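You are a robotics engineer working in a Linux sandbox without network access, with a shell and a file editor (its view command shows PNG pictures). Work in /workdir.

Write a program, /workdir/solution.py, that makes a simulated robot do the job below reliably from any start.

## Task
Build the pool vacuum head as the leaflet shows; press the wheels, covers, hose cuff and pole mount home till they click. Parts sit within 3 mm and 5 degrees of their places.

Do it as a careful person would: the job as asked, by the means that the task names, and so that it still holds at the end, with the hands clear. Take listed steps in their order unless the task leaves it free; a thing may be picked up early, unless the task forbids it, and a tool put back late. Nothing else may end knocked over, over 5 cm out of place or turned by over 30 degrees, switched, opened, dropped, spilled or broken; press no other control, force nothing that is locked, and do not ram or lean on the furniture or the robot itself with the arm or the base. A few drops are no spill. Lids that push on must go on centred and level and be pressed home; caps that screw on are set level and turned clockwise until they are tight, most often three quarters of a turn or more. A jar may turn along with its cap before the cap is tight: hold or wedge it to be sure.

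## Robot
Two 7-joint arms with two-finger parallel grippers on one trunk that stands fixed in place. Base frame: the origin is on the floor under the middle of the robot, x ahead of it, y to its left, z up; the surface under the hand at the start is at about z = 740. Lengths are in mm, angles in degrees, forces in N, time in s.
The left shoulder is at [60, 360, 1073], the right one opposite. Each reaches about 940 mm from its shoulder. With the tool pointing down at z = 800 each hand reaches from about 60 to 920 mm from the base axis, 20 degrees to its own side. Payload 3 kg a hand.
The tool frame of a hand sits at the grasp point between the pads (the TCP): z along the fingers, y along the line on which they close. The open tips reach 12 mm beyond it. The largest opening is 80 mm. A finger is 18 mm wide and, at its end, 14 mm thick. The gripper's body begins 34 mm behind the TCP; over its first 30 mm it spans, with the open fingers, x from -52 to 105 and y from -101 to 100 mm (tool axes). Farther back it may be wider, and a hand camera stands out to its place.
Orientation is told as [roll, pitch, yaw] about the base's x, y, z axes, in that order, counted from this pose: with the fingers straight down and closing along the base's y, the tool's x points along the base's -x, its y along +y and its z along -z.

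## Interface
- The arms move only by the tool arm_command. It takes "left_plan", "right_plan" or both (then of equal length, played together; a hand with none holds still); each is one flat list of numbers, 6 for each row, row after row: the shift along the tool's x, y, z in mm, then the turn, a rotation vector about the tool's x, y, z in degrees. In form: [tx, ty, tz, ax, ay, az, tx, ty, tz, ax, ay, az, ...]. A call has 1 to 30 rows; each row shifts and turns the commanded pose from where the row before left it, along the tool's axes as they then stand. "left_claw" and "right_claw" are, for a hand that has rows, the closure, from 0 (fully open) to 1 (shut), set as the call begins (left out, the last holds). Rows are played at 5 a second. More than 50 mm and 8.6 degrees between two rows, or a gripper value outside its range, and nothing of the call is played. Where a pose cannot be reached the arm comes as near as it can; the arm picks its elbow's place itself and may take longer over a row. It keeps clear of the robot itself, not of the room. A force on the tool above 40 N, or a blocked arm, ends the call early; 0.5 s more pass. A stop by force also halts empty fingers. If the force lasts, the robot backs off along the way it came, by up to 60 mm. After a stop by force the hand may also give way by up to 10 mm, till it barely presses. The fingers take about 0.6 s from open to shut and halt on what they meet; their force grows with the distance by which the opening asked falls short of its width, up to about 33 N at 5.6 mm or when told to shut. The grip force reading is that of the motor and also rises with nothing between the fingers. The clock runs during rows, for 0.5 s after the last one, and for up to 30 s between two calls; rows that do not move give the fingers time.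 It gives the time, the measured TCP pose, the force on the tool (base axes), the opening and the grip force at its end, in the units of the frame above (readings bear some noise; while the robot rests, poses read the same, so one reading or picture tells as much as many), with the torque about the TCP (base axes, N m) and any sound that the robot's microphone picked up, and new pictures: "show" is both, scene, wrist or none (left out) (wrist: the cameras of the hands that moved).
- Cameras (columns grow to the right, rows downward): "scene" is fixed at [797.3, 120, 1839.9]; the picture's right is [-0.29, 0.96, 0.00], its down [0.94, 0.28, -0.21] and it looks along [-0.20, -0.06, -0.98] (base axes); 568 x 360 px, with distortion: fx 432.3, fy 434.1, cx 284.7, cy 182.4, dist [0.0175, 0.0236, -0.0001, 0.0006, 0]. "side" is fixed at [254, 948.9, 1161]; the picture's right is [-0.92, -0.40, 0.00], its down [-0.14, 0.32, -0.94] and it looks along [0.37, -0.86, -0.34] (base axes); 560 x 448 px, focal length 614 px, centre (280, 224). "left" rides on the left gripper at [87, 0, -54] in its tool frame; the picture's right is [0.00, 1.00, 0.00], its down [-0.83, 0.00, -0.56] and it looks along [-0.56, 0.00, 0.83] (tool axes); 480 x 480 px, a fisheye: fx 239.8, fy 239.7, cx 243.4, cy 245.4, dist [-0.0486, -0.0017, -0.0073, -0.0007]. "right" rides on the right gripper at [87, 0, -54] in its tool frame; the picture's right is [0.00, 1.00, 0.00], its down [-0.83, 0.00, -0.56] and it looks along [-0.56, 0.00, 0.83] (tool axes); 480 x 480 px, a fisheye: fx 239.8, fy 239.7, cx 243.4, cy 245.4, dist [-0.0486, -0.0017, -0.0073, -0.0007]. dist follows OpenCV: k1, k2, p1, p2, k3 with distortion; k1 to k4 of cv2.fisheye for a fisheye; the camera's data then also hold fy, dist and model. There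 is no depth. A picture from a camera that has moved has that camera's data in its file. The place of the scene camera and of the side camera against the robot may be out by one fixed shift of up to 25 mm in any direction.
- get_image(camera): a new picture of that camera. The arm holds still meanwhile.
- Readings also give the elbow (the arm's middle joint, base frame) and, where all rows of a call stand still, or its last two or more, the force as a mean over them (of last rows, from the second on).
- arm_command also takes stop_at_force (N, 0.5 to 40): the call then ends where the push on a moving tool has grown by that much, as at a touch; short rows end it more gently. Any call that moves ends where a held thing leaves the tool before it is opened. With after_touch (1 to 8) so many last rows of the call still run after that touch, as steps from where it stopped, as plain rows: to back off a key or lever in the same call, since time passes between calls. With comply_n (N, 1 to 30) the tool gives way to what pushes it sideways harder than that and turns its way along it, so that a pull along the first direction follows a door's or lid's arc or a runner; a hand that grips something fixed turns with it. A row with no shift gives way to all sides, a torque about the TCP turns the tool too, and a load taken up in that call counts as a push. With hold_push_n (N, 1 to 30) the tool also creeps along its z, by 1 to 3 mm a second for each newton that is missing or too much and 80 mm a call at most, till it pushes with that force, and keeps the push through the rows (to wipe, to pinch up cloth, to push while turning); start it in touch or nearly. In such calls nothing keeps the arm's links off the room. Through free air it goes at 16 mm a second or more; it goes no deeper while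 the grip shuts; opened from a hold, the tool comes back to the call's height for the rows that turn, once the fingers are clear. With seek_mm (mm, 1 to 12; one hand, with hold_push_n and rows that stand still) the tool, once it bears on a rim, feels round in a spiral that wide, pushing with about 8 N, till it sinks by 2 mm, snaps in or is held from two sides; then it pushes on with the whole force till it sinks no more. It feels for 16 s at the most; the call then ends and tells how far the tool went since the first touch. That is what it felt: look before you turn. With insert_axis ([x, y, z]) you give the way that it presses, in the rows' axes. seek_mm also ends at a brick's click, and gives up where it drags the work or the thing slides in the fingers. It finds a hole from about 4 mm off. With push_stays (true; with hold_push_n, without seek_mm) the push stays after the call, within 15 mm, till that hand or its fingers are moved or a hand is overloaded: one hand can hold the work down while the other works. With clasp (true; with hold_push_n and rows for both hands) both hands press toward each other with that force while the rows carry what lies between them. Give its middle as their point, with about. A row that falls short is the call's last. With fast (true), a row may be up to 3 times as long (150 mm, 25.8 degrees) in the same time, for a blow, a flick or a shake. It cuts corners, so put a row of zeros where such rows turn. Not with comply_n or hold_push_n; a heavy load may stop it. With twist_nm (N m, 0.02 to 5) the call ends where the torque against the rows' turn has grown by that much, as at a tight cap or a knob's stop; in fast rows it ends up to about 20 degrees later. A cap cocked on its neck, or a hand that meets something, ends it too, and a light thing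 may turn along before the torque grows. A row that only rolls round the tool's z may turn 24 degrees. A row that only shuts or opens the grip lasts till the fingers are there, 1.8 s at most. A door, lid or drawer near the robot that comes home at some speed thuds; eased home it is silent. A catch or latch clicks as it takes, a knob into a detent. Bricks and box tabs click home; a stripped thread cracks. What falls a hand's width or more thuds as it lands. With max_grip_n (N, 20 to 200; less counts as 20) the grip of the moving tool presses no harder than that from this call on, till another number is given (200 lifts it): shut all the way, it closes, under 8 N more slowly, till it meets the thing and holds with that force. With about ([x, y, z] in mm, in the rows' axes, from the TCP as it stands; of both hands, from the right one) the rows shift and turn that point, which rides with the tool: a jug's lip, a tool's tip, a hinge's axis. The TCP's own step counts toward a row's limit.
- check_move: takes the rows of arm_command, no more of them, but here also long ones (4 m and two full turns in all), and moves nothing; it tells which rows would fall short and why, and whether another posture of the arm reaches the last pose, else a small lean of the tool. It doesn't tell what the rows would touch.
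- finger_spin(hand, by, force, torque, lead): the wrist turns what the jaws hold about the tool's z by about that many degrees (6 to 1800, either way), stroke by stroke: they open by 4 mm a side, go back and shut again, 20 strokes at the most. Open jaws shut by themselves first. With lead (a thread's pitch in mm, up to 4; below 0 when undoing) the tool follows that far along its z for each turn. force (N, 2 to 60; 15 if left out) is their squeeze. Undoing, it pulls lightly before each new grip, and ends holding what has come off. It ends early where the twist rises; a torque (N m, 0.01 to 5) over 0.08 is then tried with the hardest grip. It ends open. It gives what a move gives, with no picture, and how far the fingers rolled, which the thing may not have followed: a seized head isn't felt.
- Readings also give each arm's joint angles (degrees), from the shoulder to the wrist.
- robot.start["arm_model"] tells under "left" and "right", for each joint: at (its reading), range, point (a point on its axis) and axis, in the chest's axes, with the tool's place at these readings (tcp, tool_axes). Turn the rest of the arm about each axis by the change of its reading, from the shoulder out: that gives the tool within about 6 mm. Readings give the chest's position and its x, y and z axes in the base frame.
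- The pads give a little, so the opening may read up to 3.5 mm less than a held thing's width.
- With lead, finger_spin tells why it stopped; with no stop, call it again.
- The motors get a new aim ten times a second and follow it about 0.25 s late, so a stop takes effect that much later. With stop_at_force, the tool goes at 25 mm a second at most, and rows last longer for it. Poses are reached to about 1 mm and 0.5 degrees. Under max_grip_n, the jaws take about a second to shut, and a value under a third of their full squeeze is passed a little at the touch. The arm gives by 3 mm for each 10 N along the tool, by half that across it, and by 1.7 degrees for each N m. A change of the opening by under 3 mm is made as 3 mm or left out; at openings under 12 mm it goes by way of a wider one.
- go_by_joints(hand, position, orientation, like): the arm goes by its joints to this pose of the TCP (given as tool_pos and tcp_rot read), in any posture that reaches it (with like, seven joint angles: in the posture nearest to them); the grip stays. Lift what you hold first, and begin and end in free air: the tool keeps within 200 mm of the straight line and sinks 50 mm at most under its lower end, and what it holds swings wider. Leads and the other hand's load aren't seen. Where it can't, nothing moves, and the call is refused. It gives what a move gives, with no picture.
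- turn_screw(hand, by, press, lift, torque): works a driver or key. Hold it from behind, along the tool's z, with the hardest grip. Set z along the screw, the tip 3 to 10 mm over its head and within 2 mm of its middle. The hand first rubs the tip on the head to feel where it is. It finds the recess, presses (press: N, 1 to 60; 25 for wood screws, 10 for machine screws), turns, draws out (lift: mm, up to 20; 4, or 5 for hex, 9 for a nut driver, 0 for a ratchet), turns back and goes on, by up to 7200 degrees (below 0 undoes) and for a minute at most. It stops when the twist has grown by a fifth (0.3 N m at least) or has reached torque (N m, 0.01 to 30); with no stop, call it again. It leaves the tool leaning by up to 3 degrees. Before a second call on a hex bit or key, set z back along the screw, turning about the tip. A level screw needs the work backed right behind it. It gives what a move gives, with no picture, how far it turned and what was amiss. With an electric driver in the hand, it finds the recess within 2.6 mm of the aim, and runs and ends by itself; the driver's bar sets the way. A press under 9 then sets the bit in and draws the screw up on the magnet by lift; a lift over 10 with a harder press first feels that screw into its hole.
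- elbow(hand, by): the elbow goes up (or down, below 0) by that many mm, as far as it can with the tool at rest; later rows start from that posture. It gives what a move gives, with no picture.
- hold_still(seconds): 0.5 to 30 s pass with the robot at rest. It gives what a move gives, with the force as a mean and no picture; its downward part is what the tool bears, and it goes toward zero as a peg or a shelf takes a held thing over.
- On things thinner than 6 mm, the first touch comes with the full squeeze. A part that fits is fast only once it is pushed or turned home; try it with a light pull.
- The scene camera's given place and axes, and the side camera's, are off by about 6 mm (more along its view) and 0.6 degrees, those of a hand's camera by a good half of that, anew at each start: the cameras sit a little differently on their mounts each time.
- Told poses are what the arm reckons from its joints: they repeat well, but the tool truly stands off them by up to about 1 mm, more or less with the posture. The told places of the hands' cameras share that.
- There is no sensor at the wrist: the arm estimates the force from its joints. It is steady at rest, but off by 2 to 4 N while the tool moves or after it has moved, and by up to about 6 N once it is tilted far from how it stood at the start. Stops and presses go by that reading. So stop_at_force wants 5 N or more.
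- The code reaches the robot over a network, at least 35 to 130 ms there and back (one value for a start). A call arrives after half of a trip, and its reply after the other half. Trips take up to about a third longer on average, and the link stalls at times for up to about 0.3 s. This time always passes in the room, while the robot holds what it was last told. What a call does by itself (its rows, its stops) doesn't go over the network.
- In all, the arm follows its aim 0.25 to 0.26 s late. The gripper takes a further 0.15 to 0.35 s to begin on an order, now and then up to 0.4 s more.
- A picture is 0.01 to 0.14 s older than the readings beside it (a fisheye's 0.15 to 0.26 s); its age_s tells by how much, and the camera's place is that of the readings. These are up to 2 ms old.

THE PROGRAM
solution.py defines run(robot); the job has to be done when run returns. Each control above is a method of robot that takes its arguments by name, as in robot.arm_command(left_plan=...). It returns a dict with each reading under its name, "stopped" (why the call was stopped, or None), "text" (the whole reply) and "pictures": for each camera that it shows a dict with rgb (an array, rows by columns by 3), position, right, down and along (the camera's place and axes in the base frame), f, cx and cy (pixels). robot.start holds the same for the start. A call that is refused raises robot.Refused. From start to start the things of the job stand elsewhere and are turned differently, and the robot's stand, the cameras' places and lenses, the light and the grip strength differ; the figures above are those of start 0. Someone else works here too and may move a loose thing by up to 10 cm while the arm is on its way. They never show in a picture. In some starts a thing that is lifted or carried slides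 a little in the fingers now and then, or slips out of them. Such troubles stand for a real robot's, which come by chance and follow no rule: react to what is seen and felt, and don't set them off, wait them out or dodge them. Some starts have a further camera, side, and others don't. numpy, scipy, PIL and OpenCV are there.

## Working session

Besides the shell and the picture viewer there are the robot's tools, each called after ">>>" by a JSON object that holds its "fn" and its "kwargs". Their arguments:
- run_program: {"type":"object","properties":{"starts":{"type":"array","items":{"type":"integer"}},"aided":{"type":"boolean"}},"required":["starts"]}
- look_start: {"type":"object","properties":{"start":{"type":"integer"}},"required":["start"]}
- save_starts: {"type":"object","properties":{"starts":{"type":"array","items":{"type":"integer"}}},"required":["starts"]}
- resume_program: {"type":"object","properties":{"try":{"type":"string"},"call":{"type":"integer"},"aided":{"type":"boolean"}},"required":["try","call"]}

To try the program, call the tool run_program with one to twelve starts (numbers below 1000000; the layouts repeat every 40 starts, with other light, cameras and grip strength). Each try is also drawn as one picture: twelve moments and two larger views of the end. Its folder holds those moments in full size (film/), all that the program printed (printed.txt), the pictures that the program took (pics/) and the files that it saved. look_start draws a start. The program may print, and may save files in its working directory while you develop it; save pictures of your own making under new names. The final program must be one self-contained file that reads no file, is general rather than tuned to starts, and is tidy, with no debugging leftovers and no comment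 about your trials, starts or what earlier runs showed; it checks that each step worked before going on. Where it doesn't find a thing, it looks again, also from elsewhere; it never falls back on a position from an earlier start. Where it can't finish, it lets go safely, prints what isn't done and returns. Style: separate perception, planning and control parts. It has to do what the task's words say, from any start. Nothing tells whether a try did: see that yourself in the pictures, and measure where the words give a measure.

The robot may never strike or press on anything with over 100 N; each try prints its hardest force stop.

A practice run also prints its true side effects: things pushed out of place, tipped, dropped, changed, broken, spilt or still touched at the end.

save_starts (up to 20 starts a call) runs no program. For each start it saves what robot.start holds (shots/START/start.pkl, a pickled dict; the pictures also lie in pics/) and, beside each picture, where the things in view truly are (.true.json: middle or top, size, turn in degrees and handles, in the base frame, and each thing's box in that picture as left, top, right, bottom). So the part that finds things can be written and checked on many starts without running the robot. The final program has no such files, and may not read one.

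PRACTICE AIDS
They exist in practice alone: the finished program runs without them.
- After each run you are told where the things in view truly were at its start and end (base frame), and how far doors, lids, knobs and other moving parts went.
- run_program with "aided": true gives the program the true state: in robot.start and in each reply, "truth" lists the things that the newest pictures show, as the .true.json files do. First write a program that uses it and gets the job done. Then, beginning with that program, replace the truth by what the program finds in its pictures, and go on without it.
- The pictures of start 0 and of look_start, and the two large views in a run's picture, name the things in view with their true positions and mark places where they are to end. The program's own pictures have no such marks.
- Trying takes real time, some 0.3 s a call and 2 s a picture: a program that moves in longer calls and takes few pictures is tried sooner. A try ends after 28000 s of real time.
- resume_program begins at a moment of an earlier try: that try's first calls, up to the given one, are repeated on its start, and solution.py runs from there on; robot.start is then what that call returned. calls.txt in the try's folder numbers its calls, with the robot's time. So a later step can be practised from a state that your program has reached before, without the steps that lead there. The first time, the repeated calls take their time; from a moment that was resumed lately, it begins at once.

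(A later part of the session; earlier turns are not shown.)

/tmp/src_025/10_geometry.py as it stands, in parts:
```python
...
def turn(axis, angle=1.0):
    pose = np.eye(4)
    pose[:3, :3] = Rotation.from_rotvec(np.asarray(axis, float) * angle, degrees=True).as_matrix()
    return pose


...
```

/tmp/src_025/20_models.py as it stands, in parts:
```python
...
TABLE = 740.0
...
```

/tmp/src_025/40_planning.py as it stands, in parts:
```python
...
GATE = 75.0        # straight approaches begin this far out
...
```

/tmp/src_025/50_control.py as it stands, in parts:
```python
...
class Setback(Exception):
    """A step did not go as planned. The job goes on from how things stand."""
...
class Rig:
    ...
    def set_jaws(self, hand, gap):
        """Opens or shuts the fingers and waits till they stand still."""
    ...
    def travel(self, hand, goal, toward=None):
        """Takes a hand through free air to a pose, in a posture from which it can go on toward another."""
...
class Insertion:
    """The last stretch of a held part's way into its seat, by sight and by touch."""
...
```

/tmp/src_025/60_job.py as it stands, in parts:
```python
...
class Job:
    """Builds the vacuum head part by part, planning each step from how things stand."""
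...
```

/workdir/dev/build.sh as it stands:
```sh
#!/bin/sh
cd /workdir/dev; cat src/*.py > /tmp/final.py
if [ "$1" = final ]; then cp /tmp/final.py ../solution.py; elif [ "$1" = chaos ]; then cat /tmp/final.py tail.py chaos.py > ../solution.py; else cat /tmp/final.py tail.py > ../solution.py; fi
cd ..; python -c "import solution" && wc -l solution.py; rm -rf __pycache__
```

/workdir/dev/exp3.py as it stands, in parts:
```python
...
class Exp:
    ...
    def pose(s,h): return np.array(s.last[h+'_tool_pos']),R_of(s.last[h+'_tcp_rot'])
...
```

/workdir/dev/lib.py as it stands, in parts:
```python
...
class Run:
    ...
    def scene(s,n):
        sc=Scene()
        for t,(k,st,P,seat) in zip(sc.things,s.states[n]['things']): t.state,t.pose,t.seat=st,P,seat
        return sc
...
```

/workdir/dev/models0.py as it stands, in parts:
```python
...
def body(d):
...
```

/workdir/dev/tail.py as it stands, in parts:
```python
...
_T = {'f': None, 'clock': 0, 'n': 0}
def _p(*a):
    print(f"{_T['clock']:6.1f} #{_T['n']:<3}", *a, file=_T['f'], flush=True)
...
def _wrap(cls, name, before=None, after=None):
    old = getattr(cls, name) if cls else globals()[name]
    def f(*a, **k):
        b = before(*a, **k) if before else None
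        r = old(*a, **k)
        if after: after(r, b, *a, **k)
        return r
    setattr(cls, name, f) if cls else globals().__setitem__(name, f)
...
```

>>> {"fn": "run_program", "kwargs": {"starts": [147,148,149,150,151,152,153,154,155,156,157,158]}}

```text
start 147: the program ran to its end; ended at 893 s after 411 calls; force stops 0; side effects: none; picture: runs/026_start147/film.png
truly, at the start (base frame, mm): vacuum head body middle [704.0, 79.0, 755.0], turned -98.0 degrees; ballast weight middle [428.0, 41.0, 748.0], turned 13.0 degrees; ballast weight middle [787.0, -123.0, 748.0], turned -73.0 degrees; ballast weight middle [749.0, -185.0, 748.0], turned -119.0 degrees; ballast weight middle [778.0, -348.0, 748.0], turned 175.0 degrees; wheel middle [460.0, 279.0, 754.0], turned 19.0 degrees; wheel middle [751.0, 504.0, 754.0], turned 5.0 degrees; wheel middle [613.0, 485.0, 754.0], turned 13.0 degrees; wheel middle [551.0, 83.0, 754.0], turned 38.0 degrees; weight cover middle [484.0, -381.0, 750.0], turned -129.0 degrees; weight cover middle [616.0, -188.0, 750.0], turned -142.0 degrees; hose cuff middle [795.0, 339.0, 761.0], turned -77.0 degrees; pole mount middle [860.0, 457.0, 754.0], turned -56.0 degrees; wheel holder middle [640.0, 355.0, 758.0], turned -90.0 degrees
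truly, at the end (base frame, mm): vacuum head body middle [708.0, 77.0, 755.0], turned -98.0 degrees; ballast weight middle [751.0, 139.0, 761.0], turned 82.0 degrees; ballast weight middle [684.0, 149.0, 761.0], turned -98.0 degrees; ballast weight middle [665.0, 15.0, 761.0], turned -98.0 degrees; ballast weight middle [732.0, 5.0, 761.0], turned 82.0 degrees; wheel middle [680.0, 204.0, 763.0], turned 83.0 degrees; wheel middle [646.0, -38.0, 763.0], turned 82.0 degrees; wheel middle [737.0, -50.0, 763.0], turned -98.0 degrees; wheel middle [771.0, 191.0, 763.0], turned 82.0 degrees; weight cover middle [718.0, 144.0, 763.0], turned 82.0 degrees; weight cover middle [699.0, 9.0, 763.0], turned -98.0 degrees; hose cuff middle [683.0, 80.0, 783.0], turned 61.0 degrees; pole mount middle [752.0, 71.0, 803.0], turned -98.0 degrees
The vacuum head is built.

start 148: the program ran to its end; ended at 962 s after 426 calls; force stops 0; side effects: none; picture: runs/026_start148/film.png
truly, at the start (base frame, mm): vacuum head body middle [710.0, 0.0, 755.0], turned -90.0 degrees; ballast weight middle [570.0, -82.0, 748.0], turned -141.0 degrees; ballast weight middle [648.0, -243.0, 748.0], turned 170.0 degrees; ballast weight middle [728.0, -250.0, 748.0], turned -163.0 degrees; ballast weight middle [837.0, -128.0, 748.0], turned -147.0 degrees; wheel middle [467.0, 201.0, 754.0], turned -160.0 degrees; wheel middle [809.0, 198.0, 754.0], turned 52.0 degrees; wheel middle [643.0, 388.0, 754.0], turned 63.0 degrees; wheel middle [587.0, 97.0, 754.0], turned 42.0 degrees; weight cover middle [553.0, -364.0, 750.0], turned -74.0 degrees; weight cover middle [733.0, -474.0, 750.0], turned 62.0 degrees; hose cuff middle [912.0, 312.0, 761.0], turned 38.0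 degrees; pole mount middle [456.0, 95.0, 754.0], turned 102.0 degrees; wheel holder middle [690.0, 255.0, 758.0], turned -90.0 degrees
truly, at the end (base frame, mm): vacuum head body middle [718.0, -1.0, 755.0], turned -90.0 degrees; ballast weight middle [684.0, 67.0, 761.0], turned 90.0 degrees; ballast weight middle [684.0, -69.0, 761.0], turned -91.0 degrees; ballast weight middle [751.0, -69.0, 761.0], turned -90.0 degrees; ballast weight middle [752.0, 66.0, 761.0], turned -90.0 degrees; wheel middle [673.0, 121.0, 763.0], turned 90.0 degrees; wheel middle [671.0, -123.0, 763.0], turned -90.0 degrees; wheel middle [763.0, -124.0, 763.0], turned 89.0 degrees; wheel middle [765.0, 120.0, 763.0], turned 90.0 degrees; weight cover middle [719.0, 67.0, 763.0], turned 90.0 degrees; weight cover middle [718.0, -69.0, 763.0], turned 90.0 degrees; hose cuff middle [692.0, -1.0, 783.0], turned -5.0 degrees; pole mount middle [762.0, -2.0, 803.0], turned 90.0 degrees
The vacuum head is built.

start 149: the program ran to its end; ended at 917 s after 425 calls; force stops 0; side effects: none; picture: runs/026_start149/film.png
truly, at the start (base frame, mm): vacuum head body middle [499.0, 117.0, 755.0], turned -15.0 degrees; ballast weight middle [544.0, -76.0, 748.0], turned 54.0 degrees; ballast weight middle [726.0, -348.0, 748.0], turned -159.0 degrees; ballast weight middle [718.0, 14.0, 748.0], turned -165.0 degrees; ballast weight middle [831.0, -213.0, 748.0], turned 48.0 degrees; wheel middle [607.0, 508.0, 754.0], turned -134.0 degrees; wheel middle [717.0, 129.0, 754.0], turned 140.0 degrees; wheel middle [375.0, 299.0, 754.0], turned 177.0 degrees; wheel middle [736.0, 376.0, 754.0], turned 166.0 degrees; weight cover middle [460.0, -268.0, 750.0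], turned -33.0 degrees; weight cover middle [574.0, -247.0, 750.0], turned 14.0 degrees; hose cuff middle [742.0, 244.0, 761.0], turned -1.0 degrees; pole mount middle [910.0, 425.0, 754.0], turned 73.0 degrees; wheel holder middle [590.0, 355.0, 758.0], turned -90.0 degrees; leaflet middle [911.0, 85.0, 873.0], turned -97.0 degrees
truly, at the end (base frame, mm): vacuum head body middle [502.0, 119.0, 755.0], turned -14.0 degrees; ballast weight middle [445.0, 168.0, 761.0], turned -14.0 degrees; ballast weight middle [561.0, 70.0, 761.0], turned 166.0 degrees; ballast weight middle [577.0, 134.0, 761.0], turned 166.0 degrees; ballast weight middle [429.0, 103.0, 761.0], turned -14.0 degrees; wheel middle [632.0, 133.0, 763.0], turned 165.0 degrees; wheel middle [373.0, 105.0, 763.0], turned 166.0 degrees; wheel middle [396.0, 194.0, 763.0], turned 165.0 degrees; wheel middle [609.0, 44.0, 763.0], turned 165.0 degrees; weight cover middle [436.0, 136.0, 763.0], turned -14.0 degrees; weight cover middle [568.0, 102.0, 763.0], turned -14.0 degrees; hose cuff middle [496.0, 94.0, 783.0], turned -156.0 degrees; pole mount middle [513.0, 162.0, 803.0], turned 166.0 degrees; wheel holder middle [590.0, 355.0, 758.0], turned -90.0 degrees
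The vacuum head is built.

start 150: the program ran to its end; ended at 860 s after 394 calls; force stops 0; side effects: none; picture: runs/026_start150/film.png
truly, at the start (base frame, mm): vacuum head body middle [637.0, -26.0, 755.0], turned -151.0 degrees; ballast weight middle [524.0, -201.0, 748.0], turned -85.0 degrees; ballast weight middle [711.0, -475.0, 748.0], turned -70.0 degrees; ballast weight middle [595.0, -225.0, 748.0], turned 154.0 degrees; ballast weight middle [691.0, -262.0, 748.0], turned 80.0 degrees; wheel middle [749.0, 193.0, 754.0], turned -157.0 degrees; wheel middle [499.0, 198.0, 754.0], turned 74.0 degrees; wheel middle [507.0, 315.0, 754.0], turned -1.0 degrees; wheel middle [759.0, 266.0, 754.0], turned 130.0 degrees; weight cover middle [592.0, -384.0, 750.0], turned 74.0 degrees; weight cover middle [799.0, -366.0, 750.0], turned -37.0 degrees; hose cuff middle [848.0, 328.0, 761.0], turned -73.0 degrees; pole mount middle [681.0, 369.0, 754.0], turned -79.0 degrees; wheel holder middle [640.0, 255.0, 758.0], turned -90.0 degrees
truly, at the end (base frame, mm): vacuum head body middle [638.0, -30.0, 755.0], turned -152.0 degrees; ballast weight middle [683.0, 33.0, 761.0], turned -152.0 degrees; ballast weight middle [715.0, -27.0, 761.0], turned 28.0 degrees; ballast weight middle [562.0, -32.0, 761.0], turned -152.0 degrees; ballast weight middle [595.0, -91.0, 761.0], turned 28.0 degrees; wheel middle [768.0, -13.0, 763.0], turned -152.0 degrees; wheel middle [724.0, 68.0, 763.0], turned 28.0 degrees; wheel middle [553.0, -128.0, 763.0], turned -152.0 degrees; wheel middle [509.0, -47.0, 763.0], turned -152.0 degrees; weight cover middle [579.0, -62.0, 763.0], turned 28.0 degrees; weight cover middle [698.0, 2.0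, 763.0], turned 28.0 degrees; hose cuff middle [626.0, -7.0, 783.0], turned 134.0 degrees; pole mount middle [659.0, -69.0, 803.0], turned -152.0 degrees
The vacuum head is built.

start 151: the program ran to its end; ended at 886 s after 406 calls; force stops 0; side effects: none; picture: runs/026_start151/film.png
truly, at the start (base frame, mm): vacuum head body middle [651.0, 90.0, 755.0], turned 84.0 degrees; ballast weight middle [484.0, -192.0, 748.0], turned -115.0 degrees; ballast weight middle [509.0, 124.0, 748.0], turned -87.0 degrees; ballast weight middle [804.0, -14.0, 748.0], turned -149.0 degrees; ballast weight middle [481.0, -68.0, 748.0], turned -106.0 degrees; wheel middle [819.0, 510.0, 754.0], turned 44.0 degrees; wheel middle [449.0, 374.0, 754.0], turned -72.0 degrees; wheel middle [745.0, 515.0, 754.0], turned 151.0 degrees; wheel middle [438.0, 290.0, 754.0], turned 179.0 degrees; weight cover middle [697.0, -182.0, 750.0], turned 64.0 degrees; weight cover middle [588.0, -309.0, 750.0], turned -137.0 degrees; hose cuff middle [813.0, 127.0, 761.0], turned 93.0 degrees; pole mount middle [618.0, 527.0, 754.0], turned 65.0 degrees; wheel holder middle [640.0, 405.0, 758.0], turned -90.0 degrees
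truly, at the end (base frame, mm): vacuum head body middle [653.0, 90.0, 755.0], turned 84.0 degrees; ballast weight middle [679.0, 20.0, 761.0], turned -96.0 degrees; ballast weight middle [693.0, 154.0, 761.0], turned -96.0 degrees; ballast weight middle [613.0, 26.0, 761.0], turned 84.0 degrees; ballast weight middle [628.0, 161.0, 761.0], turned 84.0 degrees; wheel middle [595.0, -26.0, 763.0], turned -96.0 degrees; wheel middle [621.0, 216.0, 763.0], turned 84.0 degrees; wheel middle [686.0, -36.0, 763.0], turned 84.0 degrees; wheel middle [712.0, 207.0, 763.0], turned -96.0 degrees; weight cover middle [661.0, 158.0, 763.0], turned -96.0 degrees; weight cover middle [646.0, 23.0, 763.0], turned -96.0 degrees; hose cuff middle [679.0, 87.0, 783.0], turned 99.0 degrees; pole mount middle [610.0, 95.0, 803.0], turned -96.0 degrees; wheel holder middle [640.0, 405.0, 758.0], turned -90.0 degrees
The vacuum head is built.

start 152: the program ran to its end; ended at 1104 s after 487 calls; force stops 0; side effects: none; picture: runs/026_start152/film.png
truly, at the start (base frame, mm): vacuum head body middle [539.0, 106.0, 755.0], turned 149.0 degrees; ballast weight middle [615.0, -353.0, 748.0], turned -118.0 degrees; ballast weight middle [572.0, -140.0, 748.0], turned 93.0 degrees; ballast weight middle [550.0, -81.0, 748.0], turned 58.0 degrees; ballast weight middle [705.0, -166.0, 748.0], turned -61.0 degrees; wheel middle [772.0, 487.0, 754.0], turned -126.0 degrees; wheel middle [404.0, 442.0, 754.0], turned 166.0 degrees; wheel middle [445.0, 313.0, 754.0], turned -150.0 degrees; wheel middle [870.0, 287.0, 754.0], turned 139.0 degrees; weight cover middle [656.0, -239.0, 750.0], turned 75.0 degrees; weight cover middle [464.0, -336.0, 750.0],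 turned 2.0 degrees; hose cuff middle [780.0, 396.0, 761.0], turned -149.0 degrees; pole mount middle [669.0, 522.0, 754.0], turned -158.0 degrees; wheel holder middle [590.0, 355.0, 758.0], turned -90.0 degrees; leaflet middle [908.0, 16.0, 873.0], turned -83.0 degrees
truly, at the end (base frame, mm): vacuum head body middle [546.0, 99.0, 755.0], turned 150.0 degrees; ballast weight middle [589.0, 36.0, 761.0], turned -31.0 degrees; ballast weight middle [471.0, 105.0, 761.0], turned -30.0 degrees; ballast weight middle [505.0, 162.0, 761.0], turned -30.0 degrees; ballast weight middle [623.0, 94.0, 761.0], turned -30.0 degrees; wheel middle [628.0, -2.0, 763.0], turned 150.0 degrees; wheel middle [464.0, 200.0, 763.0], turned 150.0 degrees; wheel middle [675.0, 77.0, 763.0], turned 149.0 degrees; wheel middle [418.0, 121.0, 763.0], turned 150.0 degrees; weight cover middle [605.0, 65.0, 763.0], turned 150.0 degrees; weight cover middle [487.0, 133.0, 763.0], turned -30.0 degrees; hose cuff middle [559.0, 121.0, 783.0], turned 103.0 degrees; pole mount middle [524.0, 61.0, 803.0], turned 150.0 degrees; wheel holder middle [590.0, 355.0, 758.0], turned -90.0 degrees
The vacuum head is built.

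start 153: the program ran to its end; ended at 922 s after 413 calls; force stops 0; side effects: none; picture: runs/026_start153/film.png
truly, at the start (base frame, mm): vacuum head body middle [663.0, 162.0, 755.0], turned 103.0 degrees; ballast weight middle [578.0, -78.0, 748.0], turned -117.0 degrees; ballast weight middle [799.0, -263.0, 748.0], turned -117.0 degrees; ballast weight middle [737.0, -196.0, 748.0], turned -143.0 degrees; ballast weight middle [441.0, -161.0, 748.0], turned -27.0 degrees; wheel middle [454.0, 262.0, 754.0], turned 165.0 degrees; wheel middle [590.0, 540.0, 754.0], turned 139.0 degrees; wheel middle [449.0, 159.0, 754.0], turned -97.0 degrees; wheel middle [447.0, 394.0, 754.0], turned 123.0 degrees; weight cover middle [566.0, -160.0, 750.0], turned -87.0 degrees; weight cover middle [543.0, -289.0, 750.0], turned 125.0 degrees; hose cuff middle [839.0, 373.0, 761.0], turned -38.0 degrees; pole mount middle [715.0, 466.0, 754.0], turned -155.0 degrees; wheel holder middle [590.0, 405.0, 758.0], turned -90.0 degrees; leaflet middle [924.0, 23.0, 873.0], turned -89.0 degrees
truly, at the end (base frame, mm): vacuum head body middle [664.0, 168.0, 755.0], turned 103.0 degrees; ballast weight middle [682.0, 242.0, 761.0], turned 103.0 degrees; ballast weight middle [647.0, 93.0, 761.0], turned -77.0 degrees; ballast weight middle [712.0, 109.0, 761.0], turned 103.0 degrees; ballast weight middle [616.0, 227.0, 761.0], turned 103.0 degrees; wheel middle [591.0, 276.0, 763.0], turned -76.0 degrees; wheel middle [648.0, 38.0, 763.0], turned 104.0 degrees; wheel middle [681.0, 297.0, 763.0], turned 103.0 degrees; wheel middle [737.0, 60.0, 763.0], turned -76.0 degrees; weight cover middle [648.0, 234.0, 763.0], turned -77.0 degrees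; weight cover middle [680.0, 102.0, 763.0], turned -77.0 degrees; hose cuff middle [689.0, 174.0, 783.0], turned 178.0 degrees; pole mount middle [621.0, 158.0, 803.0], turned -77.0 degrees; wheel holder middle [590.0, 405.0, 758.0], turned -90.0 degrees
The vacuum head is built.

start 154: the program ran to its end; ended at 878 s after 420 calls; force stops 0; side effects: none; picture: runs/026_start154/film.png
truly, at the start (base frame, mm): vacuum head body middle [610.0, -50.0, 755.0], turned -90.0 degrees; ballast weight middle [436.0, -396.0, 748.0], turned -144.0 degrees; ballast weight middle [429.0, -40.0, 748.0], turned 52.0 degrees; ballast weight middle [548.0, -264.0, 748.0], turned 22.0 degrees; ballast weight middle [730.0, 67.0, 748.0], turned -170.0 degrees; wheel middle [463.0, 103.0, 754.0], turned 49.0 degrees; wheel middle [747.0, 158.0, 754.0], turned -94.0 degrees; wheel middle [475.0, 229.0, 754.0], turned 171.0 degrees; wheel middle [786.0, 242.0, 754.0], turned -77.0 degrees; weight cover middle [663.0, -266.0, 750.0], turned -96.0 degrees; weight cover middle [714.0, -359.0, 750.0], turned 97.0 degrees; hose cuff middle [755.0, -54.0, 761.0], turned -66.0 degrees; pole mount middle [680.0, 364.0, 754.0], turned 138.0 degrees; wheel holder middle [590.0, 205.0, 758.0], turned -90.0 degrees
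truly, at the end (base frame, mm): vacuum head body middle [611.0, -51.0, 755.0], turned -91.0 degrees; ballast weight middle [577.0, 17.0, 761.0], turned 90.0 degrees; ballast weight middle [577.0, -118.0, 761.0], turned -91.0 degrees; ballast weight middle [644.0, -119.0, 761.0], turned 89.0 degrees; ballast weight middle [645.0, 16.0, 761.0], turned 90.0 degrees; wheel middle [566.0, 71.0, 763.0], turned -91.0 degrees; wheel middle [564.0, -173.0, 763.0], turned 89.0 degrees; wheel middle [658.0, 70.0, 763.0], turned -91.0 degrees; wheel middle [656.0, -174.0, 763.0], turned -91.0 degrees; weight cover middle [612.0, 17.0, 763.0], turned -91.0 degrees; weight cover middle [610.0, -119.0, 763.0], turned -91.0 degrees; hose cuff middle [585.0, -51.0, 783.0], turned 44.0 degrees; pole mount middle [655.0, -52.0, 803.0], turned -91.0 degrees
The vacuum head is built.

start 155: the program ran to its end; ended at 856 s after 396 calls; force stops 0; side effects: none; picture: runs/026_start155/film.png
truly, at the start (base frame, mm): vacuum head body middle [535.0, 60.0, 755.0], turned -61.0 degrees; ballast weight middle [735.0, 109.0, 748.0], turned -6.0 degrees; ballast weight middle [645.0, -220.0, 748.0], turned -115.0 degrees; ballast weight middle [634.0, -274.0, 748.0], turned -79.0 degrees; ballast weight middle [786.0, -93.0, 748.0], turned 118.0 degrees; wheel middle [821.0, 309.0, 754.0], turned 148.0 degrees; wheel middle [766.0, 7.0, 754.0], turned -142.0 degrees; wheel middle [728.0, 399.0, 754.0], turned -31.0 degrees; wheel middle [527.0, 308.0, 754.0], turned -108.0 degrees; weight cover middle [621.0, -423.0, 750.0], turned -66.0 degrees; weight cover middle [782.0, -266.0, 750.0], turned -175.0 degrees; hose cuff middle [773.0, 240.0, 761.0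], turned 14.0 degrees; pole mount middle [600.0, 432.0, 754.0], turned -105.0 degrees; wheel holder middle [640.0, 305.0, 758.0], turned -90.0 degrees
truly, at the end (base frame, mm): vacuum head body middle [532.0, 60.0, 755.0], turned -61.0 degrees; ballast weight middle [529.0, 135.0, 761.0], turned 119.0 degrees; ballast weight middle [595.0, 17.0, 761.0], turned 119.0 degrees; ballast weight middle [536.0, -15.0, 761.0], turned -61.0 degrees; ballast weight middle [469.0, 103.0, 761.0], turned 119.0 degrees; wheel middle [513.0, 189.0, 763.0], turned 120.0 degrees; wheel middle [433.0, 144.0, 763.0], turned -61.0 degrees; wheel middle [551.0, -69.0, 763.0], turned -60.0 degrees; wheel middle [632.0, -25.0, 763.0], turned -61.0 degrees; weight cover middle [499.0, 119.0, 763.0], turned 119.0 degrees; weight cover middle [565.0, 0.0, 763.0], turned 119.0 degrees; hose cuff middle [510.0, 47.0, 783.0], turned 119.0 degrees; pole mount middle [571.0, 81.0, 803.0], turned -61.0 degrees
The vacuum head is built.

start 156: the program ran to its end; ended at 866 s after 402 calls; force stops 0; side effects: none; picture: runs/026_start156/film.png
truly, at the start (base frame, mm): vacuum head body middle [567.0, -91.0, 755.0], turned 25.0 degrees; ballast weight middle [841.0, -77.0, 748.0], turned 142.0 degrees; ballast weight middle [830.0, -502.0, 748.0], turned -44.0 degrees; ballast weight middle [744.0, -366.0, 748.0], turned -53.0 degrees; ballast weight middle [780.0, -113.0, 748.0], turned -23.0 degrees; wheel middle [727.0, 415.0, 754.0], turned 53.0 degrees; wheel middle [799.0, 11.0, 754.0], turned 104.0 degrees; wheel middle [680.0, 105.0, 754.0], turned -41.0 degrees; wheel middle [602.0, 114.0, 754.0], turned 107.0 degrees; weight cover middle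 [678.0, -267.0, 750.0], turned 87.0 degrees; weight cover middle [519.0, -357.0, 750.0], turned 45.0 degrees; hose cuff middle [846.0, 283.0, 761.0], turned 153.0 degrees; pole mount middle [836.0, 142.0, 754.0], turned 19.0 degrees; wheel holder middle [690.0, 255.0, 758.0], turned -90.0 degrees
truly, at the end (base frame, mm): vacuum head body middle [569.0, -90.0, 755.0], turned 25.0 degrees; ballast weight middle [493.0, -89.0, 761.0], turned -155.0 degrees; ballast weight middle [617.0, -31.0, 761.0], turned 24.0 degrees; ballast weight middle [521.0, -149.0, 761.0], turned 25.0 degrees; ballast weight middle [644.0, -92.0, 761.0], turned 24.0 degrees; wheel middle [477.0, -183.0, 763.0], turned -155.0 degrees; wheel middle [439.0, -99.0, 763.0], turned -155.0 degrees; wheel middle [699.0, -81.0, 763.0], turned -156.0 degrees; wheel middle [661.0, 2.0, 763.0], turned -156.0 degrees; weight cover middle [631.0, -62.0, 763.0], turned -155.0 degrees; weight cover middle [507.0, -118.0, 763.0], turned -155.0 degrees; hose cuff middle [580.0, -114.0, 783.0], turned 36.0 degrees; pole mount middle [551.0, -50.0, 803.0], turned -156.0 degrees
The vacuum head is built.

start 157: the program ran to its end; ended at 915 s after 414 calls; force stops 0; side effects: none; picture: runs/026_start157/film.png
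truly, at the start (base frame, mm): vacuum head body middle [610.0, 50.0, 755.0], turned -90.0 degrees; ballast weight middle [465.0, 85.0, 748.0], turned 102.0 degrees; ballast weight middle [337.0, -164.0, 748.0], turned -12.0 degrees; ballast weight middle [682.0, -222.0, 748.0], turned 175.0 degrees; ballast weight middle [666.0, -143.0, 748.0], turned -73.0 degrees; wheel middle [723.0, 456.0, 754.0], turned 15.0 degrees; wheel middle [652.0, 253.0, 754.0], turned -151.0 degrees; wheel middle [727.0, 244.0, 754.0], turned 90.0 degrees; wheel middle [745.0, -24.0, 754.0], turned -32.0 degrees; weight cover middle [437.0, -178.0, 750.0], turned 121.0 degrees; weight cover middle [571.0, -390.0, 750.0], turned -70.0 degrees; hose cuff middle [679.0, 382.0, 761.0], turned -18.0 degrees; pole mount middle [584.0, 411.0, 754.0], turned 12.0 degrees; wheel holder middle [498.0, 352.0, 758.0], turned -124.0 degrees; leaflet middle [935.0, -27.0, 873.0], turned -76.0 degrees
truly, at the end (base frame, mm): vacuum head body middle [613.0, 49.0, 755.0], turned -90.0 degrees; ballast weight middle [647.0, 117.0, 761.0], turned -90.0 degrees; ballast weight middle [579.0, 117.0, 761.0], turned -90.0 degrees; ballast weight middle [647.0, -19.0, 761.0], turned -90.0 degrees; ballast weight middle [579.0, -19.0, 761.0], turned -89.0 degrees; wheel middle [659.0, -73.0, 763.0], turned 90.0 degrees; wheel middle [566.0, 171.0, 763.0], turned -90.0 degrees; wheel middle [567.0, -73.0, 763.0], turned -90.0 degrees; wheel middle [658.0, 171.0, 763.0], turned 91.0 degrees; weight cover middle [613.0, 117.0, 763.0], turned -89.0 degrees; weight cover middle [613.0, -19.0, 763.0], turned 90.0 degrees; hose cuff middle [587.0, 49.0, 783.0], turned 72.0 degrees; pole mount middle [657.0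, 49.0, 803.0], turned 90.0 degrees; wheel holder middle [497.0, 352.0, 758.0], turned -124.0 degrees
The vacuum head is built.

start 158: the program ran to its end; ended at 858 s after 407 calls; force stops 0; side effects: none; picture: runs/026_start158/film.png
truly, at the start (base frame, mm): vacuum head body middle [482.0, -39.0, 755.0], turned -176.0 degrees; ballast weight middle [611.0, 121.0, 748.0], turned 72.0 degrees; ballast weight middle [712.0, -50.0, 748.0], turned 150.0 degrees; ballast weight middle [642.0, -225.0, 748.0], turned 119.0 degrees; ballast weight middle [626.0, -499.0, 748.0], turned -130.0 degrees; wheel middle [690.0, 362.0, 754.0], turned -13.0 degrees; wheel middle [782.0, 437.0, 754.0], turned 123.0 degrees; wheel middle [743.0, 122.0, 754.0], turned -179.0 degrees; wheel middle [507.0, 363.0, 754.0], turned 82.0 degrees; weight cover middle [503.0, -372.0, 750.0], turned -104.0 degrees; weight cover middle [659.0, -356.0, 750.0], turned -37.0 degrees; hose cuff middle [460.0, 186.0, 761.0], turned 82.0 degrees; pole mount middle [806.0, 262.0, 754.0], turned 74.0 degrees; wheel holder middle [590.0, 255.0, 758.0], turned -90.0 degrees; leaflet middle [925.0, -67.0, 873.0], turned -95.0 degrees
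truly, at the end (base frame, mm): vacuum head body middle [483.0, -42.0, 755.0], turned -175.0 degrees; ballast weight middle [412.0, -13.0, 761.0], turned -175.0 degrees; ballast weight middle [417.0, -81.0, 761.0], turned -175.0 degrees; ballast weight middle [553.0, -69.0, 761.0], turned -175.0 degrees; ballast weight middle [547.0, -2.0, 761.0], turned 5.0 degrees; wheel middle [608.0, -78.0, 763.0], turned -175.0 degrees; wheel middle [358.0, -6.0, 763.0], turned -175.0 degrees; wheel middle [365.0, -98.0, 763.0], turned -176.0 degrees; wheel middle [601.0, 14.0, 763.0], turned -176.0 degrees; weight cover middle [415.0, -47.0, 763.0], turned 5.0 degrees; weight cover middle [551.0, -36.0, 763.0], turned 5.0 degrees; hose cuff middle [481.0, -16.0, 783.0], turned 173.0 degrees; pole mount middle [486.0, -86.0, 803.0], turned -175.0 degrees
The vacuum head is built.
```

```bash
cd /workdir/dev; python rep2.py 026; cat /workdir/runs/026_start152/trace.txt | grep -v "follow\|hold\|sits\|glide" | cut -c8-200 | sed -n 8,120p
```

```text
===== 026_start147
cx2 ins ! cx2 ins ! cx2 ins ! cx2 ins ! c ins sits c ins sits c ins sits c ins sitsx5 c ins ! sitsx2 c ins ! gone cx2 ins ! cx2 ins !
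===== 026_start148
cx2 ins ! cx2 ins ! cx2 ins ! cx2 ins ! c ins sits c ins sits c ins sits cx2 ins sitsx5 c ins ! sitsx2 c ins ! gone cx2 ins ! cx2 ins !
===== 026_start149
cx2 ins ! cx2 ins ! cx2 ins ! cx2 ins ! c ins sits c ins sits c ins sits cx2 ins sitsx5 c ins ! sitsx2 c ins ! gone cx2 ins ! cx2 ins !
===== 026_start150
cx2 ins ! cx2 ins ! cx2 ins ! cx2 ins ! c ins sits c ins sits c ins sits c ins sitsx5 c ins ! sitsx2 c ins ! cx2 ins ! cx2 ins !
===== 026_start151
cx2 ins ! cx2 ins ! cx2 ins ! cx2 ins ! c ins sits c ins sits c ins sits c ins sitsx5 c ins ! sitsx2 c ins ! cx2 ins ! cx2 ins !
===== 026_start152
cx2 ins ! cx2 ins ! cx2 ins SLIP R down cx2 ins ! cx2 ins SLIP c ins ! c ins sits c ins sits c ins sits c ins sitsx5 c ins ! sitsx2 c ins ! cx2 ins ! cx2 ins !
===== 026_start153
cx2 ins ! cx2 ins ! cx2 ins ! cx2 ins ! c ins sits c ins sits c ins sits c ins sitsx5 c ins nogo ins ! sitsx2 c ins ! cx2 ins ! cx2 ins !
===== 026_start154
cx2 ins ! cx2 ins ! cx2 ins ! cx2 ins ! c ins sits c ins sits c ins sits gone c ins sitsx5 c ins ! sitsx2 c ins ! cx2 ins ! cx2 ins !
===== 026_start155
cx2 ins ! cx2 ins ! cx2 ins ! cx2 ins ! c ins sits c ins sits c ins sits c ins sitsx5 c ins ! sitsx2 c ins ! cx2 ins ! cx2 ins !
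===== 026_start156
cx2 ins ! cx2 ins ! gone cx2 ins ! cx2 ins ! c ins sits c ins sits c ins sits c ins sitsx5 c ins ! sitsx2 c ins ! cx2 ins ! cx2 ins !
===== 026_start157
cx2 ins ! gone cx2 ins ! cx2 ins ! gone cx2 ins ! c ins sits c ins sits c ins sits c ins sitsx5 c ins ! sitsx2 c ins ! cx2 ins ! cx2 ins !
===== 026_start158
cx2 ins ! cx2 ins ! cx2 ins ! cx2 ins ! c ins sits c ins sits c ins sits c ins SLIP c ins sitsx5 c ins ! sitsx2 c ins ! cx2 ins ! cx2 ins !
#39  PICK wheel left cost 9.3
#47     closed left 772.2 487.2 759.3  w 43 lean 0 gap 42.8 off -0.2 -0.0 -0.3 0.0 -0.1 0.0
#48  HANDOVER left cost 9.0
#59     closed right 460.1 -11.1 857.5  w 14 lean 44 gap 13.1 off 0.3 0.0 -0.7 -0.0 0.0 -0.0
#61  INSERT right seat 1 cost 0.8 lean 0
#72     text arm_command ['heard: snap']
#75     missing wheel seated False 0.97 0.94
#75  PICK wheel left cost 9.7
#84     closed left 445.7 312.2 760.9  w 43 lean 15 gap 42.5 off 0.6 -0.0 -0.3 0.0 -0.1 -0.0
#85  HANDOVER left cost 8.1
#94     closed right 461.4 -14.8 851.7  w 14 lean 51 gap 13.1 off -0.2 -0.0 0.1 -0.0 0.0 0.0
#96  INSERT right seat 0 cost 1.0 lean 0
#105    text arm_command ['heard: snap']
#108    missing wheel seated False 0.97 0.92
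#108 PICK wheel left cost 10.2
#117    closed left 403.4 441.4 761.3  w 43 lean 15 gap 42.7 off -0.5 -0.0 -0.6 -0.0 -0.1 0.0
#118 HANDOVER left cost 8.3
#132    closed right 458.7 -130.8 853.9  w 14 lean 52 gap 13.1 off -0.5 0.0 -0.6 -0.0 0.0 0.0
#134 INSERT right seat 3 cost 1.0 lean 0
#140    text go_by_joints ['heard: thud', 'stopped (right hand): the held thing left the tool; the commanded pose is now the measured one']
#140 SETBACK the wheel slipped out of the fingers
#140 LOOKFOR wheel
#145    find wheel 1 thorough ['wheel 506 115 768 up 0.4 0.0 0.9 q0.63']
#145 PICK wheel left cost 31.5
#153    closed left 505.1 114.6 770.4 ROUGH w 44 lean 4 gap 43.0 off -0.3 0.6 -0.5 -0.0 -0.0 -0.2
#154 SETDOWN left
#160 LOOKFOR wheel
#165    find wheel 1 thorough ['wheel 442 -41 754 up -0.3 0.2 0.9 q0.75']
#165 PICK wheel right cost 9.4
#173    closed right 444.3 -41.8 760.1  w 43 lean 9 gap 42.8 off -0.3 -0.0 -0.0 0.0 0.1 -0.0
#174 HANDOVER right cost 8.1
#186    closed left 459.3 -109.9 852.7  w 14 lean 53 gap 13.1 off 0.2 -0.0 0.6 -0.0 -0.0 -0.0
#188 INSERT left seat 2 cost 1.1 lean 0
#199    text arm_command ['heard: snap']
#202    missing wheel seated False 0.99 0.95
#202 PICK wheel left cost 10.6
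#210    closed left 870.3 286.5 760.1  w 43 lean 15 gap 42.7 off -0.4 -0.0 0.6 0.0 0.2 -0.0
#211 HANDOVER left cost 8.3
#223    closed right 461.1 -130.0 853.9  w 14 lean 52 gap 13.1 off -0.1 -0.0 -1.0 -0.0 -0.0 -0.0
#225 INSERT right seat 3 cost 1.0 lean 0
#234    text arm_command ['stopped in row 6 (right hand): the held thing left the tool; the commanded pose is now the measured one']
#234 SETBACK the wheel slipped out of the fingers
#235 LOOKFOR wheel
#240    find wheel 1 thorough ['wheel 411 124 762 up 0.7 -0.7 0.0 q0.77']
#240 PICK wheel left cost 2.2
#248    closed left 410.7 123.5 784.5  w 14 lean 0 gap 13.1 off -0.3 0.0 -0.3 -0.0 0.0 -0.0
#249 INSERT left seat 3 cost 1.0 lean 0
#256    text arm_command ['heard: snap']
#259    missing wheel seated False 0.99 0.92
#259 PICK weight right cost 1.7
#268    closed right 615.6 -352.7 759.8  w 18 lean 1 gap 17.6 off 0.3 0.0 0.1 -0.0 0.0 -0.0
#269 INSERT right seat 1 cost 1.4 lean 0
#284 PICK weight right cost 1.8
#292    closed right 705.8 -164.9 759.5  w 18 lean 1 gap 17.6 off -0.2 -0.0 -0.3 0.0 0.1 -0.0
#293 INSERT right seat 0 cost 1.2 lean 0
#308 PICK weight left cost 1.8
#317    closed left 549.3 -82.1 760.4  w 18 lean 1 gap 17.6 off 0.2 0.0 -0.5 0.0 0.0 0.0
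#318 INSERT left seat 2 cost 1.0 lean 0
#333 PICK weight right cost 1.9
#342    closed right 572.5 -140.5 759.7  w 18 lean 1 gap 17.6 off 0.2 0.0 -0.6 -0.0 0.3 -0.0
#343 INSERT right seat 3 cost 1.2 lean 0
#363 PICK cover right cost 1.2
#372    closed right 656.7 -238.7 757.7  w 33 lean 0 gap 31.9 off 0.1 -0.0 0.1 -0.0 -0.1 0.0
#373 INSERT right seat 0 cost 0.7 lean 0
#384    text arm_command ['heard: snap']
#387    missing cover seated False 1.00 0.96
#392 PICK cover right cost 1.6
#401    closed right 464.0 -335.8 757.8  w 33 lean 0 gap 31.9 off 0.4 0.0 0.1 0.0 -0.2 0.0
#402 INSERT right seat 1 cost 0.9 lean 0
#413    text arm_command ['heard: snap']
#416    missing cover seated False 1.00 0.96
#416 PICK hose cuff left cost 9.7
#425    closed left 780.6 395.3 760.4  w 38 lean 4 gap 36.0 off -0.3 -0.0 0.4 0.0 -0.1 -0.0
#426 HANDOVER left cost 9.6
#435    closed right 620.3 -126.3 891.4  w 37 lean 51 gap 36.5 off 0.0 0.0 0.2 -0.0 0.2 0.0
#437 INSERT right seat 0 cost 1.1 lean 15
#446    text arm_command ['heard: snap']
#449    missing hose cuff seated False 1.00 0.65
#449 PICK pole mount left cost 8.9
#458    closed left 668.4 523.1 754.0  w 28 lean 1 gap 26.3 off 0.5 -0.0 0.6 0.1 0.1 0.0
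#459 HANDOVER left cost 7.8
#469    closed right 619.9 -135.2 895.3  w 28 lean 45 gap 26.8 off -0.5 -0.0 -0.2 -0.0 0.2 0.0
#471 INSERT right seat 0 cost 0.6 lean 0
#483    text arm_command ['heard: snap']
#486    missing pole mount seated False 0.97 0.87
#487 END cpu 128
```

```bash
cd /workdir/dev; cp chaos.py chaos_old.py; cat > chaos.py <<'E'

# ---- development stress test: lets parts fall on purpose, or leaves them unpressed ----
_insert = Job.insert
_drops = {}
def _mode(s): return _T.setdefault('mode', int(abs(s.scene.body.pose[0, 3]) * 1000) % 3)
def _chaos_insert(s, hand, choice):
    rng = _T.setdefault('rng', np.random.default_rng(int(abs(s.scene.body.pose[0, 3]) * 1000)))
    thing = s.rig.holds[hand].thing
    most = [{}, {'weight': 1, 'cover': 1}, {'weight': 1, 'hose cuff': 1, 'pole mount': 1}][_mode(s)].get(thing.kind.name, 0)
    if _drops.get(thing, 0) < most:
        _drops[thing] = _drops.get(thing, 0) + 1
        at = choice.tool[:3, 3] + [*rng.normal(0, 22, 2), GATE + rng.uniform(0, 30) - 50 * rng.integers(2)]
        at[2] = max(at[2], choice.tool[2, 3] + 50)
        tool = turn(np.r_[rng.normal(0, 8, 2), rng.normal(0, 20)]) @ choice.tool; tool[:3, 3] = at
        s.rig.travel(hand, tool); s.rig.holds.pop(hand); s.rig.set_jaws(hand, min(80, choice.grasp.width + 25))
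        thing.state, thing.pose[2, 3] = 'lost', TABLE + 10
        raise Setback('CHAOS drop of ' + thing.kind.name)
    return _insert(s, hand, choice)
Job.insert = _chaos_insert
_home = Insertion.press_home
_lazy = set()
def _lazy_home(s):
    if s.kind.clicks and s.hold.thing not in _lazy and not s.clicked and s.height < 0.6 * s.kind.rims[-1]:
        _lazy.add(s.hold.thing); _p('CHAOS unpressed', s.kind.name, round(s.height, 1)); return True
    return _home(s)
Insertion.press_home = _lazy_home
_wrap(Job, 'press', lambda s, t: _p('PRESS', t.kind.name))
E
./build.sh chaos; cat rep2.py
```

```text
2246 solution.py
import sys,glob,re
for d in sorted(glob.glob(f'/workdir/runs/{sys.argv[1]}_start*')):
    if len(sys.argv)>2 and d.split('start')[1] not in sys.argv[2:]: continue
    print('=====',d.split('/')[-1]); out=[]
    for l in open(d+'/trace.txt'):
        m=re.match(r'\s*[\d.]+ #(\d+)\s+(.*)',l)
        if not m: continue
        n,t=m.groups(); s=None
        if 'CHAOS drop' in t: s='\n#%s DROP %s:'%(n,t.split('of ')[1])
        elif 'GIVE UP' in t: s='GIVEUP#'+n
        elif t.startswith('SETBACK'):
            s=t[8:]
            for a,b in (('no longer where','gone'),('held up','heldup'),('no free way','noway'),('slipped','SLIP'),('missed','missed'),('can be taken','notake'),('nowhere','nowhere'),("made out",'unseen'),('would not go','nogo'),('not in its seat','notseated'),('is not free','notfree'),("can't be brought",'nobring'),('is gone','GONE'),('lies in the way','inway'),('no room','noroom'),('has slid','slid'),("can't look",'nolook')):
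                if a in s: s=b+('B' if 'body' in s else '')
        elif t.startswith('closed'): s='R' if 'ROUGH' in t else 'c'
        elif t.startswith('SETDOWN'): s='down'
        elif t.startswith('INSERT'): s='ins'
        elif 'snap' in t: s='!'
        elif t.startswith('sits True'): s='sits'
        elif 'Traceback' in t: s='CRASH'
        if s:
            if out and out[-1][0]==s: out[-1][1]+=1
            else: out.append([s,1])
    print(' '.join(s+('x%d'%c if c>1 else '') for s,c in out))
```

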